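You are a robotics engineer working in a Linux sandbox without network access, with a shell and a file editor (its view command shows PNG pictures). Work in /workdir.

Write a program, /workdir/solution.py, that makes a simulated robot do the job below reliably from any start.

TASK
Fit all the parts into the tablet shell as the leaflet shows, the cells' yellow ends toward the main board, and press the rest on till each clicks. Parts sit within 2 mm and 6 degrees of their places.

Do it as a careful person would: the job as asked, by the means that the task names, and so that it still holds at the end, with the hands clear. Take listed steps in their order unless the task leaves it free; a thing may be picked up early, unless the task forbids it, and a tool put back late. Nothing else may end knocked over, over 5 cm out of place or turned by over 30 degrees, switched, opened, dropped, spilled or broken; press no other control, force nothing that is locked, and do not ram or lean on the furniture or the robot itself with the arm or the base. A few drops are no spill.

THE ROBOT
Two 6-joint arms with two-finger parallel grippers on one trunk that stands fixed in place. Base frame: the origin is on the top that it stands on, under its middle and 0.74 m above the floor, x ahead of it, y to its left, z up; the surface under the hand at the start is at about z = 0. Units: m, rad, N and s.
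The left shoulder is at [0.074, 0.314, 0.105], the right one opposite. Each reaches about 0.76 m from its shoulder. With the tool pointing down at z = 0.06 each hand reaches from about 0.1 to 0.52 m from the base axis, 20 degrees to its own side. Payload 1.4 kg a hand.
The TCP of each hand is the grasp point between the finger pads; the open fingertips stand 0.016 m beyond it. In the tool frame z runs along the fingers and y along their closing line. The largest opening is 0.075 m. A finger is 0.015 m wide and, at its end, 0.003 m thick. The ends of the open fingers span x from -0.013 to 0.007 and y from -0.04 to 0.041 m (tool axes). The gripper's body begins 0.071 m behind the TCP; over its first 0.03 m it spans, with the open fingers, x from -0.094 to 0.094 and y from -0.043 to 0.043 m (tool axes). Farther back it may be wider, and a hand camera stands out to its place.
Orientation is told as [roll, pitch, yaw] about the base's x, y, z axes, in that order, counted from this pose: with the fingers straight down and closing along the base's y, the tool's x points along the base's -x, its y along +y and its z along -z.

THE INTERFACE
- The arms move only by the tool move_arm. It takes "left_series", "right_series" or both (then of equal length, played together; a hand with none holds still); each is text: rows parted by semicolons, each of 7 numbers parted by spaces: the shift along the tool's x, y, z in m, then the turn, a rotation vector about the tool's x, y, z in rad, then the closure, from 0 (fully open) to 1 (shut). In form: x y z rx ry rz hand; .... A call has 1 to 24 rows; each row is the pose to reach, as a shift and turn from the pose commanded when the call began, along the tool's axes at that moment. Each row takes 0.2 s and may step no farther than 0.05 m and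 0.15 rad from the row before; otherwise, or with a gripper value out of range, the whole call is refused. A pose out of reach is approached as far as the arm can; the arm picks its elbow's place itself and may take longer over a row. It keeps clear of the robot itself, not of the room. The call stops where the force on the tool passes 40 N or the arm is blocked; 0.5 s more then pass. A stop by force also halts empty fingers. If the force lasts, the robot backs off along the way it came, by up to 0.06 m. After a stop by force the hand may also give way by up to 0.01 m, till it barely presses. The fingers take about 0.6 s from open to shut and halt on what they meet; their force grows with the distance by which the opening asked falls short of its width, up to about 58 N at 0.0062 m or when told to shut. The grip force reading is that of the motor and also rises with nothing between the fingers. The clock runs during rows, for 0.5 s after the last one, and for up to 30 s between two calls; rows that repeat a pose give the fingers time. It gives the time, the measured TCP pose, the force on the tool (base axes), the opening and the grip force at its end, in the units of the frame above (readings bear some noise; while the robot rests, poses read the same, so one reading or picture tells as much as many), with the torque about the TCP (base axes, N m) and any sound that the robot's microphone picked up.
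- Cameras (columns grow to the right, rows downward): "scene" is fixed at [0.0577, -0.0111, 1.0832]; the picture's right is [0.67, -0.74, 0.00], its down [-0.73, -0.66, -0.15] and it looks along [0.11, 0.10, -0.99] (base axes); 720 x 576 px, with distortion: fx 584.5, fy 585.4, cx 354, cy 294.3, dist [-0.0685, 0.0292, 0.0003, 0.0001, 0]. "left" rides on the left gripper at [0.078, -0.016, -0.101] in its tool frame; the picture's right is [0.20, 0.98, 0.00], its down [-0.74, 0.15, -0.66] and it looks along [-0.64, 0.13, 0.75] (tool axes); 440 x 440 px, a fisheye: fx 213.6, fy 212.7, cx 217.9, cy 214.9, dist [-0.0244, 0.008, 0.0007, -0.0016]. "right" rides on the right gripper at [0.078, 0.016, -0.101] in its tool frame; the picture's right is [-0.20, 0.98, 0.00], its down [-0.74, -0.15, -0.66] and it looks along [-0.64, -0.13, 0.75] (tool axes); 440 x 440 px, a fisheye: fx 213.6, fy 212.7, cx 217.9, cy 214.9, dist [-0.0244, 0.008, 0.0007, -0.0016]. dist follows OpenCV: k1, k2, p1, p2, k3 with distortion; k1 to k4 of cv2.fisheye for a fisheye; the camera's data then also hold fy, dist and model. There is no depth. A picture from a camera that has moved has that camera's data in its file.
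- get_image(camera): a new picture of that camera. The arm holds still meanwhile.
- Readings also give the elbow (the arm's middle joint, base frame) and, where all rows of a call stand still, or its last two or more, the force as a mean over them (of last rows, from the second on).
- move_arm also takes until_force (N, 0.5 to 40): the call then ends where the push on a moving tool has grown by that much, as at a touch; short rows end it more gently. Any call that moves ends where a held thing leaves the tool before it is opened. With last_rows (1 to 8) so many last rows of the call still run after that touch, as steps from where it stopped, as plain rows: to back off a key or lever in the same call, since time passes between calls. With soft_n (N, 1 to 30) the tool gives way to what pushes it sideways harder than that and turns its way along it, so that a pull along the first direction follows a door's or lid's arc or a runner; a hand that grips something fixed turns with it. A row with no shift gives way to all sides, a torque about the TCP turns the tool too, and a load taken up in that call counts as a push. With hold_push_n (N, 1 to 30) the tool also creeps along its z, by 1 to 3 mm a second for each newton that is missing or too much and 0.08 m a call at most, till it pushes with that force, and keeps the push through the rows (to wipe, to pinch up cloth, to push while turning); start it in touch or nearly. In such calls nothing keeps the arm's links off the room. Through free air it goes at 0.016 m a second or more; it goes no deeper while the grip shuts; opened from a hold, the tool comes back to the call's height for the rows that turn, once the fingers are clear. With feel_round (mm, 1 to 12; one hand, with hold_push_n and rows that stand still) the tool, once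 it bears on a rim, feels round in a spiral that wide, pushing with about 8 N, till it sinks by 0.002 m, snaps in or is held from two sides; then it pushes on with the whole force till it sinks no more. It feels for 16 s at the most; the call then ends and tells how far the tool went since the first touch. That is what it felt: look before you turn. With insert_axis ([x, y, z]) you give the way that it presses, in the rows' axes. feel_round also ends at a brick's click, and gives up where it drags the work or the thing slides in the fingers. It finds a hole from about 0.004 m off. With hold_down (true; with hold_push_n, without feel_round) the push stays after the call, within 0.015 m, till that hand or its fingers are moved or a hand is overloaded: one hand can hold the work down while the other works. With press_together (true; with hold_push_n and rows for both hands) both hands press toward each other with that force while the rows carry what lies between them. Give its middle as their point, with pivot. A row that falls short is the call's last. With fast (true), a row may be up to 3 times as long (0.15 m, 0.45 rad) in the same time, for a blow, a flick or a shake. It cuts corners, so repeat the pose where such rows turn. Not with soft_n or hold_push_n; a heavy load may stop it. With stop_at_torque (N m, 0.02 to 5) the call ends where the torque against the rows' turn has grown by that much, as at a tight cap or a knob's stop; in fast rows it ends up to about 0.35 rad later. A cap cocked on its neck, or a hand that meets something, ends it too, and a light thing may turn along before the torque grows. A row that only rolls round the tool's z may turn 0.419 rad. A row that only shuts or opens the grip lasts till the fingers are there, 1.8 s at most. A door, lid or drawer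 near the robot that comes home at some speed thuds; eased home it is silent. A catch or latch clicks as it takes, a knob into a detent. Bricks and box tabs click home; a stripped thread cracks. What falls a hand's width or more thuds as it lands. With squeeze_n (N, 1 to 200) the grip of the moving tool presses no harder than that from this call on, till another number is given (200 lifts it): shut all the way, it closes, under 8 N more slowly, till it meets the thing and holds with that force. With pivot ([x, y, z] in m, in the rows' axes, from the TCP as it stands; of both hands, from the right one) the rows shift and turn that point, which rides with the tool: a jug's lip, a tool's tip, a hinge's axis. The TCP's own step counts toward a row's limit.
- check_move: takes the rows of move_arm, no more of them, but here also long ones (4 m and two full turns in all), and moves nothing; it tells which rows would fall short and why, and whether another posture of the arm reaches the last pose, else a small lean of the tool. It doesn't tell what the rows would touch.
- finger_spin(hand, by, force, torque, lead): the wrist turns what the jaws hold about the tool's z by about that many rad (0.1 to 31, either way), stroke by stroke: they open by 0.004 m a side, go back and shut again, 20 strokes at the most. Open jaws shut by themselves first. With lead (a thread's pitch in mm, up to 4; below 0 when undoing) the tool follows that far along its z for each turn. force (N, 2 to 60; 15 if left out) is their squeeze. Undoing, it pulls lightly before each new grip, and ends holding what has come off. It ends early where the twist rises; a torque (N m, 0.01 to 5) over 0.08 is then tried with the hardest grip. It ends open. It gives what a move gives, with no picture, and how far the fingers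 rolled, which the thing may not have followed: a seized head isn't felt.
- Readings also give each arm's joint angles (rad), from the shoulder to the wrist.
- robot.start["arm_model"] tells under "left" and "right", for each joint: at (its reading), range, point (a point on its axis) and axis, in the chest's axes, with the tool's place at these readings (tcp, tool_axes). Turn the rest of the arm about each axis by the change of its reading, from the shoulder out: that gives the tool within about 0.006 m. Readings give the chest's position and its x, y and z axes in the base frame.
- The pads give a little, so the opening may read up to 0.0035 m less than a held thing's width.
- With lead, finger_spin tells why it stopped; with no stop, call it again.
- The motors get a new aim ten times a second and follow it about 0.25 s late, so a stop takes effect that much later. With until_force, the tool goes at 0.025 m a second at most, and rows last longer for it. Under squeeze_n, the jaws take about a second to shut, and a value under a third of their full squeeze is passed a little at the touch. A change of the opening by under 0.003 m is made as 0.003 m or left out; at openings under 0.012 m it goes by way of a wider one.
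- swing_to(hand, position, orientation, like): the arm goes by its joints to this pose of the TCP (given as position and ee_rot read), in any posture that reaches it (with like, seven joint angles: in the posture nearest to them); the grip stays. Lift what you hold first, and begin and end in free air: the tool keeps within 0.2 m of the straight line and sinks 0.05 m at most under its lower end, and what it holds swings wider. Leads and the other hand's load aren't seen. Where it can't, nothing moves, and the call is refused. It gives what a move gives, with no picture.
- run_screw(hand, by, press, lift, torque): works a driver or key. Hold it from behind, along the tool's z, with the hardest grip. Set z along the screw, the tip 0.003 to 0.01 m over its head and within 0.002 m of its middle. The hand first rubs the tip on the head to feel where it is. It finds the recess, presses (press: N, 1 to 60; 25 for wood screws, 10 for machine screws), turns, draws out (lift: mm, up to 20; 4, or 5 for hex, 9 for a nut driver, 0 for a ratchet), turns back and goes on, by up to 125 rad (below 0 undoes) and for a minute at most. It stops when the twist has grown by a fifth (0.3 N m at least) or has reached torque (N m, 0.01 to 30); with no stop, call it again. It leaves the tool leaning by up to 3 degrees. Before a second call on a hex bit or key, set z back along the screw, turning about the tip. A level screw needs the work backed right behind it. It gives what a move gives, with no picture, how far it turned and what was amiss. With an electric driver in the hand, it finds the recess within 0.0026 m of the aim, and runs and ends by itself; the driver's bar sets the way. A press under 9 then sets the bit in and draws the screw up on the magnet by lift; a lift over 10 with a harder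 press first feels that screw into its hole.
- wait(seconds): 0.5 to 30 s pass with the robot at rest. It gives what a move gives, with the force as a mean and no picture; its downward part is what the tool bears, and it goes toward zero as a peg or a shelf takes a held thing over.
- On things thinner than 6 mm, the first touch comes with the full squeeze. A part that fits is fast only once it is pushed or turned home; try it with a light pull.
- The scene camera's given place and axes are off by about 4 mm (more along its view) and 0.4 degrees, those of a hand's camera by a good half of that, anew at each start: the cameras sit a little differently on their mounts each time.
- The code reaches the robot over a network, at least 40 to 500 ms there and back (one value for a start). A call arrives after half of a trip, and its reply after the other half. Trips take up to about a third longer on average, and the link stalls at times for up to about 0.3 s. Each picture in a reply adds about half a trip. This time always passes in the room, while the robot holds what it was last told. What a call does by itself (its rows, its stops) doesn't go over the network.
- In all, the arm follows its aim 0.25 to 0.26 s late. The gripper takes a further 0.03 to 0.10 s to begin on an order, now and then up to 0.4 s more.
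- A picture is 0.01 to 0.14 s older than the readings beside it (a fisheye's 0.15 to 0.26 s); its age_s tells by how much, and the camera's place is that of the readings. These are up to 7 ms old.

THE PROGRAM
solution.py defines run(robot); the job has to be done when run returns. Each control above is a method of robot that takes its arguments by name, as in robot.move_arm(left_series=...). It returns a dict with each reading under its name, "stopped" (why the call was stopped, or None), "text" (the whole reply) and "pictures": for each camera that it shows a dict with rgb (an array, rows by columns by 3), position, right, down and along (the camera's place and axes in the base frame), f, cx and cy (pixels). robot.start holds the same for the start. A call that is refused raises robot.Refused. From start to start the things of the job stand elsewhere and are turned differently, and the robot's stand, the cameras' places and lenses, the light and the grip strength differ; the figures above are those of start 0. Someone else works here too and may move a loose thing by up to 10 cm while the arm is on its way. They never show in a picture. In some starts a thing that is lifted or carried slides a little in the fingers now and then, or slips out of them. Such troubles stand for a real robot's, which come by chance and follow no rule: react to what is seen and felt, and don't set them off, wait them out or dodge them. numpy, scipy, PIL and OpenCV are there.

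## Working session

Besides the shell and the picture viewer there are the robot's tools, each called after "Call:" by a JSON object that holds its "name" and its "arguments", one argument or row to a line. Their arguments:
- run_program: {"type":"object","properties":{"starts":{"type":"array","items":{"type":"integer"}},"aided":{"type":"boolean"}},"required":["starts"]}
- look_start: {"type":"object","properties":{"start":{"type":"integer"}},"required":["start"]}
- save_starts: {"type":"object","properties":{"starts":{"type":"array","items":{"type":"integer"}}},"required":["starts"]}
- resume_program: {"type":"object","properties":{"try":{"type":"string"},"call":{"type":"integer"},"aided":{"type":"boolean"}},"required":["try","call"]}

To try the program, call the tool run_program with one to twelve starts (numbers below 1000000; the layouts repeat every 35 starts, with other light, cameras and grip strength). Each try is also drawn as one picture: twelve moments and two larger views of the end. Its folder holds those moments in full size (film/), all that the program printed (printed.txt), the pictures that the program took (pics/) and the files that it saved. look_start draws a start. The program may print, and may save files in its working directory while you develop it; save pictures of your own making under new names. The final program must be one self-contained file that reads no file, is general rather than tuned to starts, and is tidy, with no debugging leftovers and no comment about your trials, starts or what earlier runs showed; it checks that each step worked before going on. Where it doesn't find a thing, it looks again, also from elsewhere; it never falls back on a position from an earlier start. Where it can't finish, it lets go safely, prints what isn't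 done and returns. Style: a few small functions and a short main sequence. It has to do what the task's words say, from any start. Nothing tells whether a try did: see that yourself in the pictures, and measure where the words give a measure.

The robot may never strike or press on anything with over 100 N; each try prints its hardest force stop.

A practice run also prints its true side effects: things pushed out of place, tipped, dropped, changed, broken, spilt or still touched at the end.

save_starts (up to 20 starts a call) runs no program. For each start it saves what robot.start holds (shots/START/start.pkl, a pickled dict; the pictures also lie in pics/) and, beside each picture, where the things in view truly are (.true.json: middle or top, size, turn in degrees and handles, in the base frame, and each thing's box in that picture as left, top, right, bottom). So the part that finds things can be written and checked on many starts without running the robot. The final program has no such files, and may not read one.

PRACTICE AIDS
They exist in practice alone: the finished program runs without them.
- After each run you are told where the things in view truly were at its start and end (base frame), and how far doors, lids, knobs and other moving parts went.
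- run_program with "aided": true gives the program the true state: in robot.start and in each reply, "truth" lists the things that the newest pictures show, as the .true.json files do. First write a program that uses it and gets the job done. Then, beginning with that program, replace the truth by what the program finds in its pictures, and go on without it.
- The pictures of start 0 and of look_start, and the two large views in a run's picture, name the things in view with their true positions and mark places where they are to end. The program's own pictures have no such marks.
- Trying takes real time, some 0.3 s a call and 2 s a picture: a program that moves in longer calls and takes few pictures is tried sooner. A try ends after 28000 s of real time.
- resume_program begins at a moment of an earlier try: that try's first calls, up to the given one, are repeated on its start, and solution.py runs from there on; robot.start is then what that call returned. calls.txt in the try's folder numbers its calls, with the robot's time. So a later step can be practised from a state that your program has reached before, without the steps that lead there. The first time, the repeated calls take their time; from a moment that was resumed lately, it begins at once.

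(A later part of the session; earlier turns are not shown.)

Call:
{"name": "run_program", "arguments": {
  "starts": [312,294,305],
  "aided": true
}}

```text
start 312: the program ran to its end; ended at 529 s after 473 calls; force stops 0; side effects: none; picture: runs/037_start312/film.png
truly, at the start (base frame, m): battery cell middle [0.473, -0.105, 0.002], turned 154.0 degrees; battery cell middle [0.126, -0.026, 0.005], turned 161.0 degrees; short ribbon middle [0.269, -0.676, 0.013], turned -93.0 degrees; short ribbon middle [0.267, -0.72, 0.013], turned -93.0 degrees; speaker box middle [0.246, -0.056, 0.015], turned -100.0 degrees; speaker box middle [0.238, -0.099, 0.015], turned -100.0 degrees; speaker box middle [0.231, -0.143, 0.015], turned -100.0 degrees; speaker box middle [0.224, -0.186, 0.015], turned -100.0 degrees; large camera middle [0.166, -0.109, 0.015], turned -100.0 degrees; small camera middle [0.157, -0.158, 0.015], turned -100.0 degrees; vibration motor middle [0.174, -0.06, 0.014], turned -100.0 degrees; charging board middle [0.273, -0.61, 0.014], turned 87.0 degrees; long ribbon middle [0.402, -0.731, 0.013], turned -93.0 degrees; long shield can middle [0.338, -0.667, 0.013], turned -93.0 degrees; short shield can middle [0.341, -0.607, 0.013], turned -93.0 degrees; copper heat spreader middle [0.389, -0.639, 0.013], turned -93.0 degrees
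truly, at the end (base frame, m): battery cell middle [0.473, -0.105, 0.002], turned 154.0 degrees; battery cell middle [0.126, -0.026, 0.005], turned 161.0 degrees; short ribbon middle [0.279, -0.67, 0.02], turned -99.0 degrees; short ribbon middle [0.266, -0.718, 0.013], turned -91.0 degrees; speaker box middle [0.246, -0.056, 0.015], turned -100.0 degrees; speaker box middle [0.238, -0.099, 0.015], turned -100.0 degrees; speaker box middle [0.231, -0.143, 0.015], turned -100.0 degrees; speaker box middle [0.224, -0.186, 0.015], turned -100.0 degrees; large camera middle [0.166, -0.109, 0.015], turned -100.0 degrees; small camera middle [0.157, -0.158, 0.015], turned -100.0 degrees; vibration motor middle [0.174, -0.06, 0.014], turned -100.0 degrees; charging board middle [0.269, -0.608, 0.014], turned 88.0 degrees; long ribbon middle [0.401, -0.726, 0.013], turned -92.0 degrees; long shield can middle [0.335, -0.663, 0.013], turned -92.0 degrees; short shield can middle [0.337, -0.603, 0.013], turned -92.0 degrees; copper heat spreader middle [0.323, -0.703, 0.006], turned -13.0 degrees

start 294: the program ran to its end; ended at 575 s after 574 calls; force stops 0; side effects: none; picture: runs/037_start294/film.png
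truly, at the start (base frame, m): battery cell middle [0.264, 0.034, 0.002], turned -11.0 degrees; battery cell middle [0.144, -0.072, 0.005], turned -12.0 degrees; main board middle [0.095, -0.445, 0.002], turned 56.0 degrees; short ribbon middle [0.106, -0.655, 0.013], turned -94.0 degrees; short ribbon middle [0.102, -0.699, 0.013], turned -94.0 degrees; speaker box middle [0.278, -0.046, 0.015], turned -91.0 degrees; speaker box middle [0.277, -0.09, 0.015], turned -91.0 degrees; speaker box middle [0.277, -0.134, 0.015], turned -91.0 degrees; speaker box middle [0.277, -0.178, 0.015], turned -91.0 degrees; large camera middle [0.207, -0.111, 0.015], turned -91.0 degrees; small camera middle [0.207, -0.161, 0.015], turned -91.0 degrees; vibration motor middle [0.208, -0.061, 0.014], turned -91.0 degrees; charging board middle [0.11, -0.59, 0.014], turned 86.0 degrees; long ribbon middle [0.237, -0.713, 0.013], turned -94.0 degrees; long shield can middle [0.174, -0.647, 0.013], turned -94.0 degrees; short shield can middle [0.178, -0.587, 0.013], turned -94.0 degrees
truly, at the end (base frame, m): battery cell middle [0.264, 0.034, 0.002], turned -11.0 degrees; battery cell middle [0.144, -0.072, 0.005], turned -12.0 degrees; main board middle [0.095, -0.445, 0.002], turned 56.0 degrees; short ribbon middle [0.102, -0.656, 0.013], turned 85.0 degrees; short ribbon middle [0.1, -0.7, 0.013], turned -94.0 degrees; speaker box middle [0.278, -0.046, 0.015], turned -91.0 degrees; speaker box middle [0.277, -0.09, 0.015], turned -91.0 degrees; speaker box middle [0.277, -0.134, 0.015], turned -91.0 degrees; speaker box middle [0.277, -0.178, 0.015], turned -91.0 degrees; large camera middle [0.207, -0.111, 0.015], turned -91.0 degrees; small camera middle [0.207, -0.161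, 0.015], turned -91.0 degrees; vibration motor middle [0.208, -0.061, 0.014], turned -91.0 degrees; charging board middle [0.108, -0.59, 0.014], turned 86.0 degrees; long ribbon middle [0.234, -0.712, 0.013], turned 86.0 degrees; long shield can middle [0.171, -0.644, 0.013], turned -95.0 degrees; short shield can middle [0.176, -0.59, 0.013], turned -94.0 degrees

start 305: the program ran to its end; ended at 707 s after 521 calls; force stops 0; side effects: none; picture: runs/037_start305/film.png
truly, at the start (base frame, m): battery cell middle [0.48, 0.089, 0.002], turned 47.0 degrees; battery cell middle [0.442, -0.144, 0.002], turned -61.0 degrees; main board middle [0.364, -0.618, 0.002], turned 158.0 degrees; short ribbon middle [0.236, -0.47, 0.013], turned -93.0 degrees; short ribbon middle [0.234, -0.514, 0.013], turned -93.0 degrees; speaker box middle [0.218, 0.14, 0.015], turned -66.0 degrees; speaker box middle [0.236, 0.1, 0.015], turned -66.0 degrees; speaker box middle [0.254, 0.06, 0.015], turned -66.0 degrees; speaker box middle [0.271, 0.019, 0.015], turned -66.0 degrees; large camera middle [0.181, 0.051, 0.015], turned -66.0 degrees; small camera middle [0.201, 0.005, 0.015], turned -66.0 degrees; vibration motor middle [0.16, 0.097, 0.014], turned -66.0 degrees; charging board middle [0.24, -0.404, 0.014], turned 87.0 degrees; long ribbon middle [0.369, -0.525, 0.013], turned -93.0 degrees; long shield can middle [0.305, -0.461, 0.013], turned -93.0 degrees; short shield can middle [0.308, -0.401, 0.013], turned -93.0 degrees
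truly, at the end (base frame, m): battery cell middle [0.48, 0.089, 0.002], turned 47.0 degrees; battery cell middle [0.442, -0.144, 0.002], turned -61.0 degrees; short ribbon middle [0.236, -0.47, 0.013], turned -92.0 degrees; speaker box middle [0.218, 0.14, 0.015], turned -66.0 degrees; speaker box middle [0.236, 0.1, 0.015], turned -66.0 degrees; speaker box middle [0.254, 0.06, 0.015], turned -66.0 degrees; speaker box middle [0.271, 0.019, 0.015], turned -66.0 degrees; large camera middle [0.181, 0.051, 0.015], turned -66.0 degrees; small camera middle [0.201, 0.005, 0.015], turned -66.0 degrees; vibration motor middle [0.16, 0.097, 0.014], turned -66.0 degrees; charging board middle [0.239, -0.404, 0.014], turned 87.0 degrees; long ribbon middle [0.369, -0.524, 0.013], turned -93.0 degrees; long shield can middle [0.307, -0.464, 0.013], turned -104.0 degrees; short shield can middle [0.308, -0.402, 0.013], turned -93.0 degrees; copper heat spreader middle [0.286, -0.491, 0.006], turned -14.0 degrees; parts board middle [0.317, -0.456, 0.006], turned -93.0 degrees
```

```bash
cd /workdir && cat src/p7_plan.py src/p8_job.py
```

```text
# ---------------------------------------------------------------- choosing a grip

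HULL = np.array([(.076, 0, -.14, 1), (-.01, .064, -.09, 1), (-.01, -.064, -.09, 1), (-.056, 0, -.13, 1)])
BULK = np.array([.015, .03, .03, .06, .05, .055])
GAP, EDGE = .0035, .005
Way = collections.namedtuple('Way', 'cost arm grip width shallow mark target')


def strain(bench, arm, poses):
    """Cost of bringing the tool to each pose and just above it: infinite out of reach, high near obstacles."""
    links, both = arm.links, np.array([poses, raised(poses, .015)])
    angles, miss = links.inverse(both)
    reached = ((norm(miss[..., :3], axis=-1) < MM) & (norm(miss[..., 3:], axis=-1) < .01)).all(0)
    spare = np.minimum(angles - links.limits[0], links.limits[1] - angles).min((0, -1))
    hull = np.stack([*(poses @ point for point in HULL), links.joint(angles[0], 2), links.joint(angles[0], 4)], -2)[..., :3]
    x, y, z = np.moveaxis(apply(inv(bench.shell.pose()), hull), -1, 0)
    base = np.where(z < .19, .085 - norm(hull[..., :2] - links.base[:2], axis=-1), -1)
    post, wall, table = .08 - norm(hull[..., :2] - (-.04, 0), axis=-1), x - .5, .02 - z
    leaflet, rack = np.minimum(y - .18 - .25 * z, .26 - abs(x - .04)), np.minimum(y - .16 - .6 * z, -.4 - x)
    crowded = np.maximum(0, (np.max([base, post, wall, table, leaflet, rack], 0) + BULK).max(-1))
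    reached &= (wall + BULK).max(-1) < .024
    reached &= (links.sense * angles[0, ..., 0] > -np.pi / 2) | (apply(inv(bench.shell.pose()), links.base)[0] < .25)
    for posture in arm.barred:
        reached &= norm((angles[0] - posture) / [.1, .1, .1, .1, .1, .3], axis=-1) > 1
    return np.where(reached, 12 * np.maximum(0, .2 - spare) + 35 * np.maximum(0, 1 - angles[0, ..., 2]) ** 2 + 150 * crowded, np.inf)


def finger_room(poses, widths, gap, things, margin=.0007):
    """How far the tool can sink from each pose, with the fingers anywhere from widths apart to gap wider a side."""
    rings = [(x, y, 0) for x in (-.0053, -.0018, .0018, .0053) for y in np.linspace(0, gap + .0028, 3)]
    rings += [(x, y, z) for x, z in ((-.0085, -.004), (-.012, -.008), (-.017, -.013)) for y in (.001, gap + .0035)]
    points = np.array(rings) + np.multiply.outer(widths, [0, .5, 0])[..., None, :]
    points = np.concatenate([points, points * [1, -1, 1]], -2)
    points = points @ np.swapaxes(poses[..., :3, :3], -1, -2) + poses[..., None, :3, 3]
    return headroom(points, things, margin).min(-1)


def grips(bench, part, pose, gap=GAP, lifting=True):
    """Ways to take a part at a pose: tool poses in its axes, widths, whether the tips must touch down, marks, costs.

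    They touch down where they can't get enough of the part's sides between them otherwise,
    but not beside a ledge that they would then grip too. Narrow grips leave the part on the camera's side."""
    ways = itertools.product(enumerate(HANDLES[part.name]), (0, 2), np.arange(-6, 7) / 10, (0, -.15, .15))
    poses, sizes, marks, costs = [], [], [], []
    for (k, (x, y, quarter, *size)), half, lean, roll in ways:
        if lean < -.25 or not roll:
            poses.append(flat(x * MM, y * MM, 0, (quarter + half) * np.pi / 2) @ frame(turn=(roll, lean, 0)) @ DOWN)
            sizes.append(size)
            marks.append((k, half, lean > .15))
            hidden = poses[-1][:2, 0] @ (x, y) * MM / part.radius * (size[0] < 13)
            costs.append(4 * abs(lean) + 12 * lean ** 2 + 25 * abs(roll) + .06 * np.hypot(x, y) + .01 * size[0] + 1.6 * hidden
                         + 1.5 * part.failed.count(marks[-1]))
    poses, (widths, top, lowest) = np.array(poses), np.transpose(sizes) * MM
    dip = .0053 * abs(poses[:, 2, 0])
    footprint, height = bench.ground(part, pose, 1)
    afloat = min(0, pose[2, 3]) + max(0, (apply(pose, footprint)[:, 2] - height).min() - MM)
    ground, inner, outer = [np.maximum(lowest + dip, afloat - finger_room(pose @ poses, *sweep, bench.known(part), margin))
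                            for *sweep, margin in ((widths, gap, .0007), (widths, 0, .002), (widths + 2 * gap, 0, .0007))]
    bite = top + dip - ground
    scant = bite < (.004 if lifting else .002)
    ledge = scant & (np.maximum(ground, inner) > outer + MM) & lifting
    shallow = scant & ~ledge
    tipping = (lowest > 0) & (headroom(apply(pose, poses[:, :3, 3] + (0, 0, .002)), bench.known(part)) > .005)
    poses[:, 2, 3] = np.where(shallow, ground, np.maximum(top - .0045 + dip / 2, ground + .0007))
    costs = costs + np.maximum(0, .003 - bite) * 700 + 4 * (bite < .0016) + 8 * (bite < .0012) + 3 * tipping + 3 * ledge
    return poses, widths, shallow, marks, costs


def release_height(bench, part, target, poses, widths):
    """How high above a target the part is let go, so that the fingers stay clear."""
    return np.maximum(.0033, .0012 - finger_room(target @ poses, widths, .002, bench.known(part)))


def choose(bench, poses, costs, limit=np.inf):
    """The arm and the number of the cheapest tool pose within a limit of strain that the robot agrees to, if there is one."""
    while True:
        strains = np.array([strain(bench, arm, poses) for arm in bench.arms])
        moves = [1.5 * arm.parked + norm(twist(inv(arm.tool.pose()) @ poses)[:, 3:], axis=1) / 2 for arm in bench.arms]
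        total = np.where(strains < limit, strains, np.inf) + costs + moves
        a, k = np.unravel_index(total.argmin(), total.shape)
        if total[a, k] == np.inf:
            return None, None
        if bench.use(bench.arms[a]).admits(poses[k]):
            return bench.arms[a], k


def pressing(bench, point, ahead):
    """The arm and the turn of its tool for pressing on a point with the lower edge of the fingertips, which must not trail if they move ahead."""
    ways = list(itertools.product(np.arange(16) * np.pi / 8, (-.12, -.25, -.4, -.55, -.7, .12, .25, .4)))
    turns = np.array([flat(yaw=yaw) @ frame(turn=(0, lean, 0)) @ DOWN @ flat(np.sign(lean) * EDGE) for yaw, lean in ways])
    poses, leans = flat(*point) @ turns, np.array(ways)[:, 1]
    room = finger_room(poses, np.zeros(len(poses)), 0, bench.known())
    costs = 5 * abs(leans) + (leans > 0) + 700 * np.maximum(0, room.max() - room - MM) + 20 * (turns[:, :3, 3] @ ahead > 1e-6)
    arm, k = choose(bench, poses, costs)
    return arm, arm and turns[k]


def free_seats(bench, part):
    seats = [flat(*np.array(seat) * MM) for seat in SEATS[part.name]]
    taken = [other.seat for other in bench.parts if other.seat is not None and other is not part]
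    return [seat for seat in seats if not any(np.allclose(seat, other) for other in taken)]


def resting_spots(bench, part):
    """Free places on the table in front of the shell, in the shell's axes."""
    shell = bench.shell.pose()
    spots = [flat(x, -.097 - part.radius, 0, yaw) for x in np.arange(-2, 3) * .06 for yaw in np.arange(8) * np.pi / 4]
    ring = np.array(list(itertools.product(np.linspace(-1, 1, 9), np.linspace(-1, 1, 9), [0]))) * (part.corners.max(0) + .012)
    points = np.array([apply(shell @ spot, ring) for spot in spots])
    free = (headroom(points, bench.known(part)) > points[..., 2] - MM).all(1)
    for x, y, _ in [(0, 0, 0)] + [arm.links.base for arm in bench.arms]:
        free &= (norm(points[..., :2] - (x, y), axis=-1) > (.11 if y else .06)).all(1)
    return [spot for spot, ok in zip(spots, free) if ok]


def cheapest(bench, part):
    """The cheapest way to take a part to a seat, or to a spot to regrip it at."""
    poses, widths, shallow, marks, costs = grips(bench, part, part.pose())
    shell, seats, ways = bench.shell.pose(), free_seats(bench, part), [Way(np.inf, *[None] * 6)]
    picks = {arm: costs + strain(bench, arm, part.pose() @ poses) + .5 * arm.parked for arm in bench.arms}

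    def offer(targets, extras):
        for arm, pick in picks.items():
            best = np.argsort(pick)[:min(np.isfinite(pick).sum(), 1500 // len(targets))]
            if len(best):
                total = pick[best] + strain(bench, arm, shell @ np.array(targets)[:, None] @ poses[best])
                for target, extra, row in zip(targets, extras, total):
                    row = row + 500 * release_height(bench, part, shell @ target, poses[best], widths[best])
                    k = best[row.argmin()]
                    ways.append(Way(row.min() + extra, arm, poses[k], widths[k], shallow[k], marks[k], target))

    offer(seats, [0] * len(seats))
    spots = resting_spots(bench, part) if min(way.cost for way in ways) > 5.7 and seats[0][2, 3] < .02 else []
    if spots:
        plain = poses[(np.array(marks)[:, 0] < 2) & (poses[:, 2, 2] < -.99)]
        onward = [strain(bench, arm, shell @ np.array(spots)[:, None] @ plain)
                  + strain(bench, arm, shell @ np.array(seats)[:, None] @ plain).min(0) for arm in bench.arms]
        offer(spots, 3 + np.min(onward, (0, 2)))
    return min(ways, key=lambda way: way.cost)


def plan(bench, part):
    """The cheapest way that the robot agrees to; its cost is infinite if there is none."""
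    while True:
        way = cheapest(bench, part)
        if way.arm: note('  plan %.1f' % way.cost, way.arm.side, 'lean %.2f' % way.grip[2, 0], way.mark, way.shallow, way.target[:3, 3] * 1e3)  # dev
        poses = part.pose(), way.arm and bench.shell.pose() @ way.target
        if not way.arm or all(bench.use(way.arm).admits(pose @ way.grip) for pose in poses):
            return way


def awkwardness(bench, part, pose):
    """Cost of the easiest grip on a part at a pose."""
    poses, *_, costs = grips(bench, part, pose)
    best = np.argsort(costs)[:200]
    return min(30, *[(costs[best] + strain(bench, arm, pose @ poses[best])).min() for arm in bench.arms])


def better_place(bench, part):
    """A free spot behind a part, in its axes, and a push from there that makes it clearly easier to take; None if there is none."""
    pose, pushes = part.pose(), []
    bar = awkwardness(bench, part, pose) - 3
    for way in np.r_[np.eye(3)[:2], -np.eye(3)[:2]]:
        spot = -way * (part.corners.max(0) + .005)
        if abs(headroom(apply(pose, [spot]), bench.known(part), .004)[0]) > .0025:
            continue
        for length in np.arange(1, 20) * .007:
            shift = flat(yaw=heading(pose))[:3, :3] @ way * length
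            footprint, height = bench.ground(part, flat(*shift) @ pose, 1)
            rise = height - apply(pose, footprint)[:, 2]
            if rise.max() > .0025 or np.percentile(rise, 40) < -.003 or not bench.allowed(part, part.place() + shift):
                break
            pushes.append((awkwardness(bench, part, flat(*shift) @ pose) + 20 * length, spot, shift))
    cost, *push = min(pushes, key=lambda push: push[0], default=[bar])
    return push if cost < bar else None


# ---------------------------------------------------------------- the job

AWKWARD = 12
NUDGED = [3, 3, 1.5, 60, 60, 100]


def slid(part):
    """How far a held part may have moved between the fingers."""
    x, y = abs(part.local[1, :2])
    return [.5 + 1.5 * y, .5 + 1.5 * x, 2, 60 + 40 * x, 60 + 40 * y, 30]


def close_in(bench, arm, part, goal, tolerance, tries):
    """Move and look till the tool, or the part that it holds, is where the goal wants it; false if it won't get there."""
    held = part.parent is arm.tool
    for attempt in range(tries + 4):
        if not arm.go(goal()):
            return False
        part.loosen([.03, .03, .1, 3, 3, 3] if held else [.15, .15, .1, 3, 3, 3])
        seen = bench.look(arm, part, slid(part), blind=part.name in SHINY) if held else bench.look(arm, part, steady=True)
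        point = part.local if held else np.eye(4)
        miss = twist(inv(goal() @ point) @ arm.tool.pose() @ point) / MM
        note('   miss', miss, '%.2f' % seen)  # dev
        if 0 <= seen < part.faint / 4 and not held:
            return False
        if seen >= 0 and (abs(miss) < np.array(tolerance) * (1 + attempt / 10 + (attempt >= tries) / 2)).all():
            return True
    return False


def approach(bench, part):
    """Bring a hand over a part and choose a way to take it as it is seen from there; None if it is not there."""
    for _ in range(4):
        way, before = plan(bench, part), part.pose()
        if not way.arm:
            break
        way.arm.opening = min(OPEN, way.width + .02)
        way.arm.travel(raised(before @ way.grip, .045))
        part.loosen([1, 1, .2, 10, 10, 25])
        seen = bench.look(way.arm, part, [8, 8, 2, 80, 80, 150])
        if seen < 0:
            part.failed.append(way.mark)
        elif seen < part.faint / (3 if part.parent in bench.trays and not part.failed else 1):
            return None
        elif norm(twist(inv(before) @ part.pose()) / [.006, .006, .002, .06, .06, .1]) < 1.5:
            break
    return way


def clasp(bench, part, way):
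    """Close the fingers; tells where the part sits between them, seen while it still lies at its known height."""
    arm, closing = way.arm, way.grip[:3, 1]
    if way.shallow:
        arm.go(part.pose() @ way.grip)
        arm.push(min(22, 5 + 5 * len(part.failed)))
    arm.grip(0)
    off = twist(inv(part.pose()) @ arm.tool.pose() @ inv(way.grip))
    note('   closed', arm.width, off * 1e3, 'plan z %.1f' % (way.grip[2, 3] * 1e3), arm.force)  # dev
    if abs(arm.width - way.width) > .003:
        arm.grip(min(OPEN, way.width + 2 * GAP))
        return None
    part.nudge(np.r_[closing * (closing @ off[:3]), 0, 0, off[5]])
    along, across = abs(closing[1::-1]).round(), abs(closing[:2]).round()
    part.loosen([*.25 + 4 * across, .05, 8, 8, 80])
    bench.world.tie(part, arm.tool, part.seen_from(arm.tool), [*.1 + 99 * along, 99, 999, 999, 999 if part.name == 'motor' else 6])
    bench.look(arm, part)
    note('   clasp', twist(way.grip @ part.seen_from(arm.tool)) * 1e3)  # dev
    return part.seen_from(arm.tool)


def descend(bench, part, way, pose, gap=GAP, tolerance=(2, 1.5, 1.3)):
    """Bring the open fingers down to where they are to shut, given the pose to take the part at."""
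    arm, above = way.arm, lambda height: lambda: raised(pose() @ way.grip, height)
    arm.grip(min(OPEN, way.width + 2 * gap + .001))
    return (close_in(bench, arm, part, above(.011), [1.3, 1.3, 3, 40, 40, 40], 4)
            and close_in(bench, arm, part, above(.003 * way.shallow), np.r_[tolerance, 60, 60, 40] + np.eye(6)[2] * way.shallow, 4))


def tucked(bench, part):
    """The shift that draws a part out from under the shell's edge; zero if it is free."""
    ticks = np.linspace(-1, 1, 21)
    x, y, z = apply(part.seen_from(bench.shell), part.corners.max(0) * list(itertools.product(ticks, ticks, [0]))).T
    depth = np.where((abs(x) < .125) & (z < .014), .085 - abs(y), 0).max()
    return bench.shell.pose()[:3, 1] * np.sign(y.mean()) * (depth + .004) * (depth > 0)


def pick(bench, part, way):
    """Take a part and lift it; false unless it is in the fingers."""
    if not descend(bench, part, way, part.pose):
        return False
    arm, held, aside = way.arm, clasp(bench, part, way), tucked(bench, part)
    if held is not None and aside.any():
        note('   tucked', aside * 1e3)  # dev
        arm.shift(aside + (0, 0, .005), (.2, .5, .8, 1, 1))
    if way.shallow or aside.any():
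        arm.ease()
    else:
        arm.rise(.035, 4)
    if held is not None and holds(way):
        part.put(arm.tool, held, [.15, .15, .5, 25, 25, 10])
    return part.parent is arm.tool


def place(bench, part, way):
    """Carry the held part to just over its target; false if it doesn't get there."""
    arm, target = way.arm, lambda: bench.shell.pose() @ way.target
    above = lambda height: lambda: raised(target() @ inv(part.local), height)
    if not arm.travel(above(.03)()) or not holds(way):
        return False
    seen = bench.look(arm, part, slid(part))
    height = release_height(bench, part, target(), inv(part.local), way.width)
    note('   in hand', twist(way.grip @ part.local) * 1e3, 'release', height, '%.2f' % seen)  # dev
    slack = 3 if not way.target[2, 3] else .35 if part.name == 'cell' else .5
    return (close_in(bench, arm, part, above(height + .005), [2, 2, 3, 60, 60, 60], 2) and
            close_in(bench, arm, part, above(height), [slack, slack, 1.2, 40, 40, slack / part.radius], 10))


def holds(way):
    return way.arm.width > way.width - .003


def lower(bench, part, way):
    """Bring a held part straight down till it is just clear of what lies below."""
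    arm, others = way.arm, bench.known(part)
    footprint, height = bench.ground(part, part.pose(), 1)
    room = min(*apply(part.pose(), footprint)[:, 2] - height, finger_room(arm.tool.pose(), way.width, .002, others))
    arm.go(raised(arm.tool.pose(), min(0, .004 - room)), 4)


def release(bench, part, way):
    """Open as wide as there is room, come clear and see where the part lies; false if it is not seen."""
    arm, tool = way.arm, way.arm.tool.pose()
    note('   drop', holds(way) and offset(bench, part, way.target))  # dev
    gaps = [gap for gap in (.006, .004, .003) if finger_room(tool, way.width, gap, bench.known(part)) > 0
            and finger_room(tool, way.width + 2 * gap, 0, [part]) > -MM]
    if holds(way) and norm(offset(bench, part, way.target)[:2]) < 5:
        pose = part.seen_from(bench.shell)
        part.put(bench.shell, flat(*pose[:2, 3], way.target[2, 3] + MM, heading(pose)), [1, 1, 1, 25, 25, 25])
    else:
        bench.settle(part)
    arm.grip(min(OPEN, way.width + 2 * max(gaps, default=.002)))
    arm.rise(.022)
    return bench.look(arm, part, NUDGED) > part.faint / 2


def touch(bench, part, spot, ahead=(0, 0, 0), wanted=lambda: True):
    """Set shut fingertips on a spot of a part if that is still wanted after a look; gives their arm if they got there."""
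    point = lambda: apply(part.pose(), [*spot[:2], .01])
    arm, turn = pressing(bench, point() - [0, 0, .007], ahead)
    if arm is None:
        return None

    def above(height=.0035):
        pose = flat(*point()) @ turn
        return raised(pose, height - finger_room(pose, 0, 0, bench.known()))

    arm.opening = 0
    arm.travel(above(.025))
    arm.grip(0)
    if arm.width > .004:
        arm.grip(arm.width + .008)
    part.loosen([.5, .5, .2, 5, 5, 15])
    bench.look(arm, part, NUDGED if part.seat is None else None)
    note('   laid', offset(bench, part, min(free_seats(bench, part), key=lambda seat: norm(offset(bench, part, seat)[:2]))))  # dev
    if part.found and not arm.opening and wanted() and close_in(bench, arm, part, above, [1.2, 1.2, 1.7, 90, 90, 90], 5):
        arm.go(above(0))
        return arm


def shove(bench, part):
    """Push a part to where it is easier to take, as over the edge of a tray; false if that can't be done."""
    push = better_place(bench, part)
    arm = push and touch(bench, part, *push)
    if arm:
        shift, start = push[1], arm.tool.pose()
        note('   drag', push[0] * 1e3, shift * 1e3)  # dev
        arm.push(4)
        arm.push(4, shift + .003 * unit(shift), 24)
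        moved = (arm.tool.pose() - start)[:2, 3] - .003 * unit(shift)[:2]
        arm.ease()
        part.put(None, flat(*moved) @ part.pose(), [4, 4, 2, 50, 50, 100])
    return bool(arm)


def carry(bench, part):
    """Take a part to its seat or a place to regrip it; false if it is then not seen."""
    way = approach(bench, part)
    if not way:
        part.decoys.append(part.place())
        return False
    part.last = part.place()
    if way.cost > AWKWARD and shove(bench, part):
        return True
    if not way.arm:
        part.decoys.append(part.place())
        return False
    if not pick(bench, part, way):
        part.failed.append(way.mark)
        if not way.arm.go(raised(part.pose() @ way.grip, .03)):
            way.arm.ease()
        part.loosen([2, 2, .5, 30, 30, 60])
        return True
    if not any(place(bench, part, way) for _ in range(3) if holds(way)) and holds(way):
        lower(bench, part, way)
    part.last = part.place()
    return release(bench, part, way)


def offset(bench, part, seat):
    return twist(inv(bench.shell.pose() @ seat) @ part.pose()) / MM


def seat_near(bench, part, within=6):
    """The seat that a part lies squarely in, within so many mm, if any."""
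    for seat in free_seats(bench, part) if part.found else []:
        off = offset(bench, part, seat)
        if norm(off[:2]) < within and (abs(off[5]) < 80 or part.name == 'motor'):
            return seat


def astray(bench, part, seat):
    """How far a part's shift and its turn each take it from a seat, in mm."""
    off = offset(bench, part, seat)
    return norm(off[:2]), .6 * abs(off[5]) * part.radius * (part.name != 'motor')


def centre(bench, part, seat):
    """Square a part that lies beside its seat by narrowing the fingers till one is at the seat's edge; false if they can't."""
    off, home = offset(bench, part, seat)[:3] * (MM, MM, 0), lambda: raised(bench.shell.pose() @ seat, MM / 2)
    gap, (shifted, turned) = .0025 + max(.0016, abs(off).max()), astray(bench, part, seat)
    poses, widths, shallow, marks, costs = grips(bench, part, home(), gap, False)
    across = poses[:, :3, 1] @ off
    useful = ((abs(across) > .55 * norm(off)) | (turned > shifted)) & (costs < 9) & (widths / 2 + abs(across) < OPEN / 2 - .0015)
    arm, k = choose(bench, home() @ poses, np.where(useful, costs - 2000 * abs(across), np.inf))
    if arm is None:
        return False
    side = np.sign(across[k]) * (shifted > turned)
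    way = Way(0, arm, poses[k] @ flat(y=-side * MM / 2), widths[k], shallow[k], marks[k], seat)
    note('   centre', off * 1e3, arm.side, way.mark, way.shallow)  # dev
    arm.opening = opening = min(OPEN, way.width + 2 * gap + .001)
    arm.travel(raised(home() @ way.grip, .025))
    if bench.look(arm, part, NUDGED) and descend(bench, part, way, home, gap, (1.5, .5, .7)):
        if way.shallow:
            arm.go(home() @ way.grip)
            arm.push(3)
        aside = twist(inv(home() @ poses[k]) @ arm.tool.pose())[1]
        arm.grip(way.width + 2 * max(0, -side * aside), 6)
        note('   squeezed', arm.width * 1e3, aside * 1e3, twist(inv(home() @ poses[k]) @ arm.tool.pose()) * 1e3)  # dev
        arm.grip(opening)
        part.nudge(np.r_[-poses[k, :3, 1] * across[k], 0, 0, -offset(bench, part, seat)[5] * MM / 2])
    arm.ease()
    part.loosen([1, 1, .7, 30, 30, 20])
    bench.look(arm, part, NUDGED)
    note('   centred', offset(bench, part, seat))  # dev
    return True


def press(bench, part, spot):
    """Press a spot of a part that lies in its seat, ever harder, till it clicks."""
    arm, heard = touch(bench, part, np.array(spot) * MM, wanted=lambda: seat_near(bench, part, 1.8) is not None), len(bench.sounds)
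    if arm is None:
        return
    for force in (13, 22, 30, 30):
        if 'snap' in bench.sounds[heard:] or not arm.push(force):
            break
        note('   press', spot, force, arm.force, bench.sounds[heard:])  # dev
    arm.ease()
    if 'snap' not in bench.sounds[heard:]:
        part.loosen([.7, .7, .7, 20, 20, 20])
        bench.look(arm, part, NUDGED)


def fitted(bench, part, heard):
    """True if a part is in a seat: a cell lying flat in it, anything else having clicked since so many sounds."""
    seat = seat_near(bench, part)
    if seat is not None and part.name == 'cell':
        return (abs(offset(bench, part, seat)) < [.9, .9, 1.2, 20, 20, 25]).all()
    return seat is not None and bench.sounds[heard:][-1:] == ['snap']


def fasten(bench, part, heard):
    """If a part lies at a seat, get it home; true if it is then fitted."""
    note('   lies', offset(bench, part, min(free_seats(bench, part), key=lambda seat: norm(offset(bench, part, seat)[:2]))))  # dev
    spots, presses, allowed = itertools.cycle(PRESS.get(part.name, [(0, 0)])), 0, 1.1
    for attempt in range(8):
        seat = seat_near(bench, part)
        if seat is None or fitted(bench, part, heard):
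            break
        miss = max(astray(bench, part, seat))
        if (part.name == 'cell' or miss > allowed) and attempt < 7 and centre(bench, part, seat):
            presses, allowed = 0, 1.6
        elif miss < 1.6 and part.name != 'cell' and presses < 3:
            press(bench, part, next(spots))
            presses, allowed = presses + 1, 0 if presses else .7
        else:
            break
    if not fitted(bench, part, heard):
        return False
    part.seat = seat_near(bench, part)
    part.put(bench.shell, part.seat, [.3, .3, .2, 3, 3, 8])
    bench.look(next(arm for arm in bench.arms if not arm.parked), part)
    note('   DONE', part.name, offset(bench, part, part.seat))  # dev
    return True


def fit_in(bench, part):
    """Get one part into a seat, however often it has to be found and taken again."""
    part.last, heard = part.place(), len(bench.sounds)
    for attempt in range(15):
        note('PART', part.name, attempt)  # dev
        if not (part.found and carry(bench, part)):
            part.found = False
            bench.seek([part], part.last, NEARBY)
        if fasten(bench, part, heard):
            return
    raise Unfinished(f'the {part.name} does not stay in its seat')


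def secure(bench, last):
    """Press again, nearest first, as long as a part that has clicked is heard to have come loose."""
    latched = [part for part in bench.parts if part.seat is not None and part.name != 'cell']
    loose = lambda: bench.sounds.count('snap') - bench.sounds.count('pop') < len(latched)
    for part in sorted(latched, key=lambda part: norm(part.place() - last.place())):
        if loose():
            note('SECURE', part.name)  # dev
            press(bench, part, PRESS.get(part.name, [(0, 0)])[0])
    if loose():
        raise Unfinished('a part has come loose')


def assemble(bench):
    for name in SEATS:
        for part in sorted((part for part in bench.parts if part.name == name), key=lambda part: -part.place()[2]):
            fit_in(bench, part)
            secure(bench, part)


def run(robot):
    bench = Bench(robot)
    try:
        bench.survey()
        assemble(bench)
    except Unfinished as trouble:
        print(f'Stopped, as {trouble}. Not fitted:', ', '.join(part.name for part in bench.parts if part.seat is None))
    for arm in bench.arms:
        arm.park(True)
```

```bash
cd /workdir && for s in 312 294 305; do echo == $s; grep -E "RESULT|drag|END|Trace|Error" runs/037_start$s/log.txt | cut -c1-160; done
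```

```text
== 312
  39   55 RESULT spreader attempts 1 next (-25, 58, 0)
 133  147    drag [45.  0.  0.] [ 0.94 34.99  0.  ]
 158  177    drag [45.  0.  0.] [ 0.34 14.    0.  ]
 185  208 RESULT spreader attempts 5 next (-25, 19, 0)
 220  239    drag [45.  0.  0.] [ 1.89 41.96  0.  ]
 279  293 RESULT spreader attempts 3 next (35, -25, 80)
 377  395 RESULT spreader failed [ 44. -26.   4.]
 473  528 Traceback (most recent call last):
 473  528 END cpu 137.960220521
== 294
  32   48 RESULT spreader attempts 1 next (-25, 58, 0)
  65   75    drag [45.  0.  0.] [ 1.95 41.95  0.  ]
  90  101 RESULT spreader attempts 2 next (-25, 19, 0)
 121  129    drag [45.  0.  0.] [ 2.56 41.92  0.  ]
 144  154 RESULT spreader attempts 2 next (35, -25, 80)
 262  274 RESULT spreader failed [ 41. -28.   4.]
 277  293 RESULT short ribbon attempts 1 next (40, -35, 0)
 304  316 RESULT short ribbon attempts 1 next (35, 20, 60)
 331  347 RESULT short ribbon attempts 1 next (-20, -45, 90)
 356  371 RESULT short ribbon attempts 1 next None
 397  408    drag [ 0. 59.  0.] [-34.9    2.67   0.  ]
 420  434 RESULT long ribbon attempts 2 next (42, 30, 0)
 451  459 RESULT long ribbon attempts 1 next (0, -45, 90)
 476  485 RESULT long ribbon attempts 1 next None
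 499  509 RESULT short can attempts 1 next (40, -20, 20)
 524  533 RESULT short can attempts 1 next (35, 30, 0)
 561  564 RESULT short can attempts 1 next None
 574  575 END cpu 94.349280574
== 305
  21   41 RESULT spreader attempts 1 next (-25, 58, 0)
  48   70    drag [45.  0.  0.] [ 2.3  41.94  0.  ]
  69  105 RESULT spreader attempts 2 next (-25, 19, 0)
 101  150    drag [45.  0.  0.] [ 2.65 41.92  0.  ]
 125  193 RESULT spreader attempts 2 next (35, -25, 80)
 236  338 RESULT spreader failed [ 36. -34.   9.]
 251  359 RESULT short ribbon attempts 1 next (40, -35, 0)
 290  408 RESULT short ribbon attempts 1 next (35, 20, 60)
 317  443 RESULT short ribbon attempts 1 next (-20, -45, 90)
 344  478 RESULT short ribbon attempts 1 next None
 365  507 RESULT long ribbon attempts 1 next (42, 30, 0)
 392  540 RESULT long ribbon attempts 1 next (0, -45, 90)
 423  584 RESULT long ribbon attempts 1 next None
 448  618 RESULT short can attempts 1 next (40, -20, 20)
 479  657 RESULT short can attempts 1 next (35, 30, 0)
 512  696 RESULT short can attempts 1 next None
 521  706 END cpu 99.723572599
```

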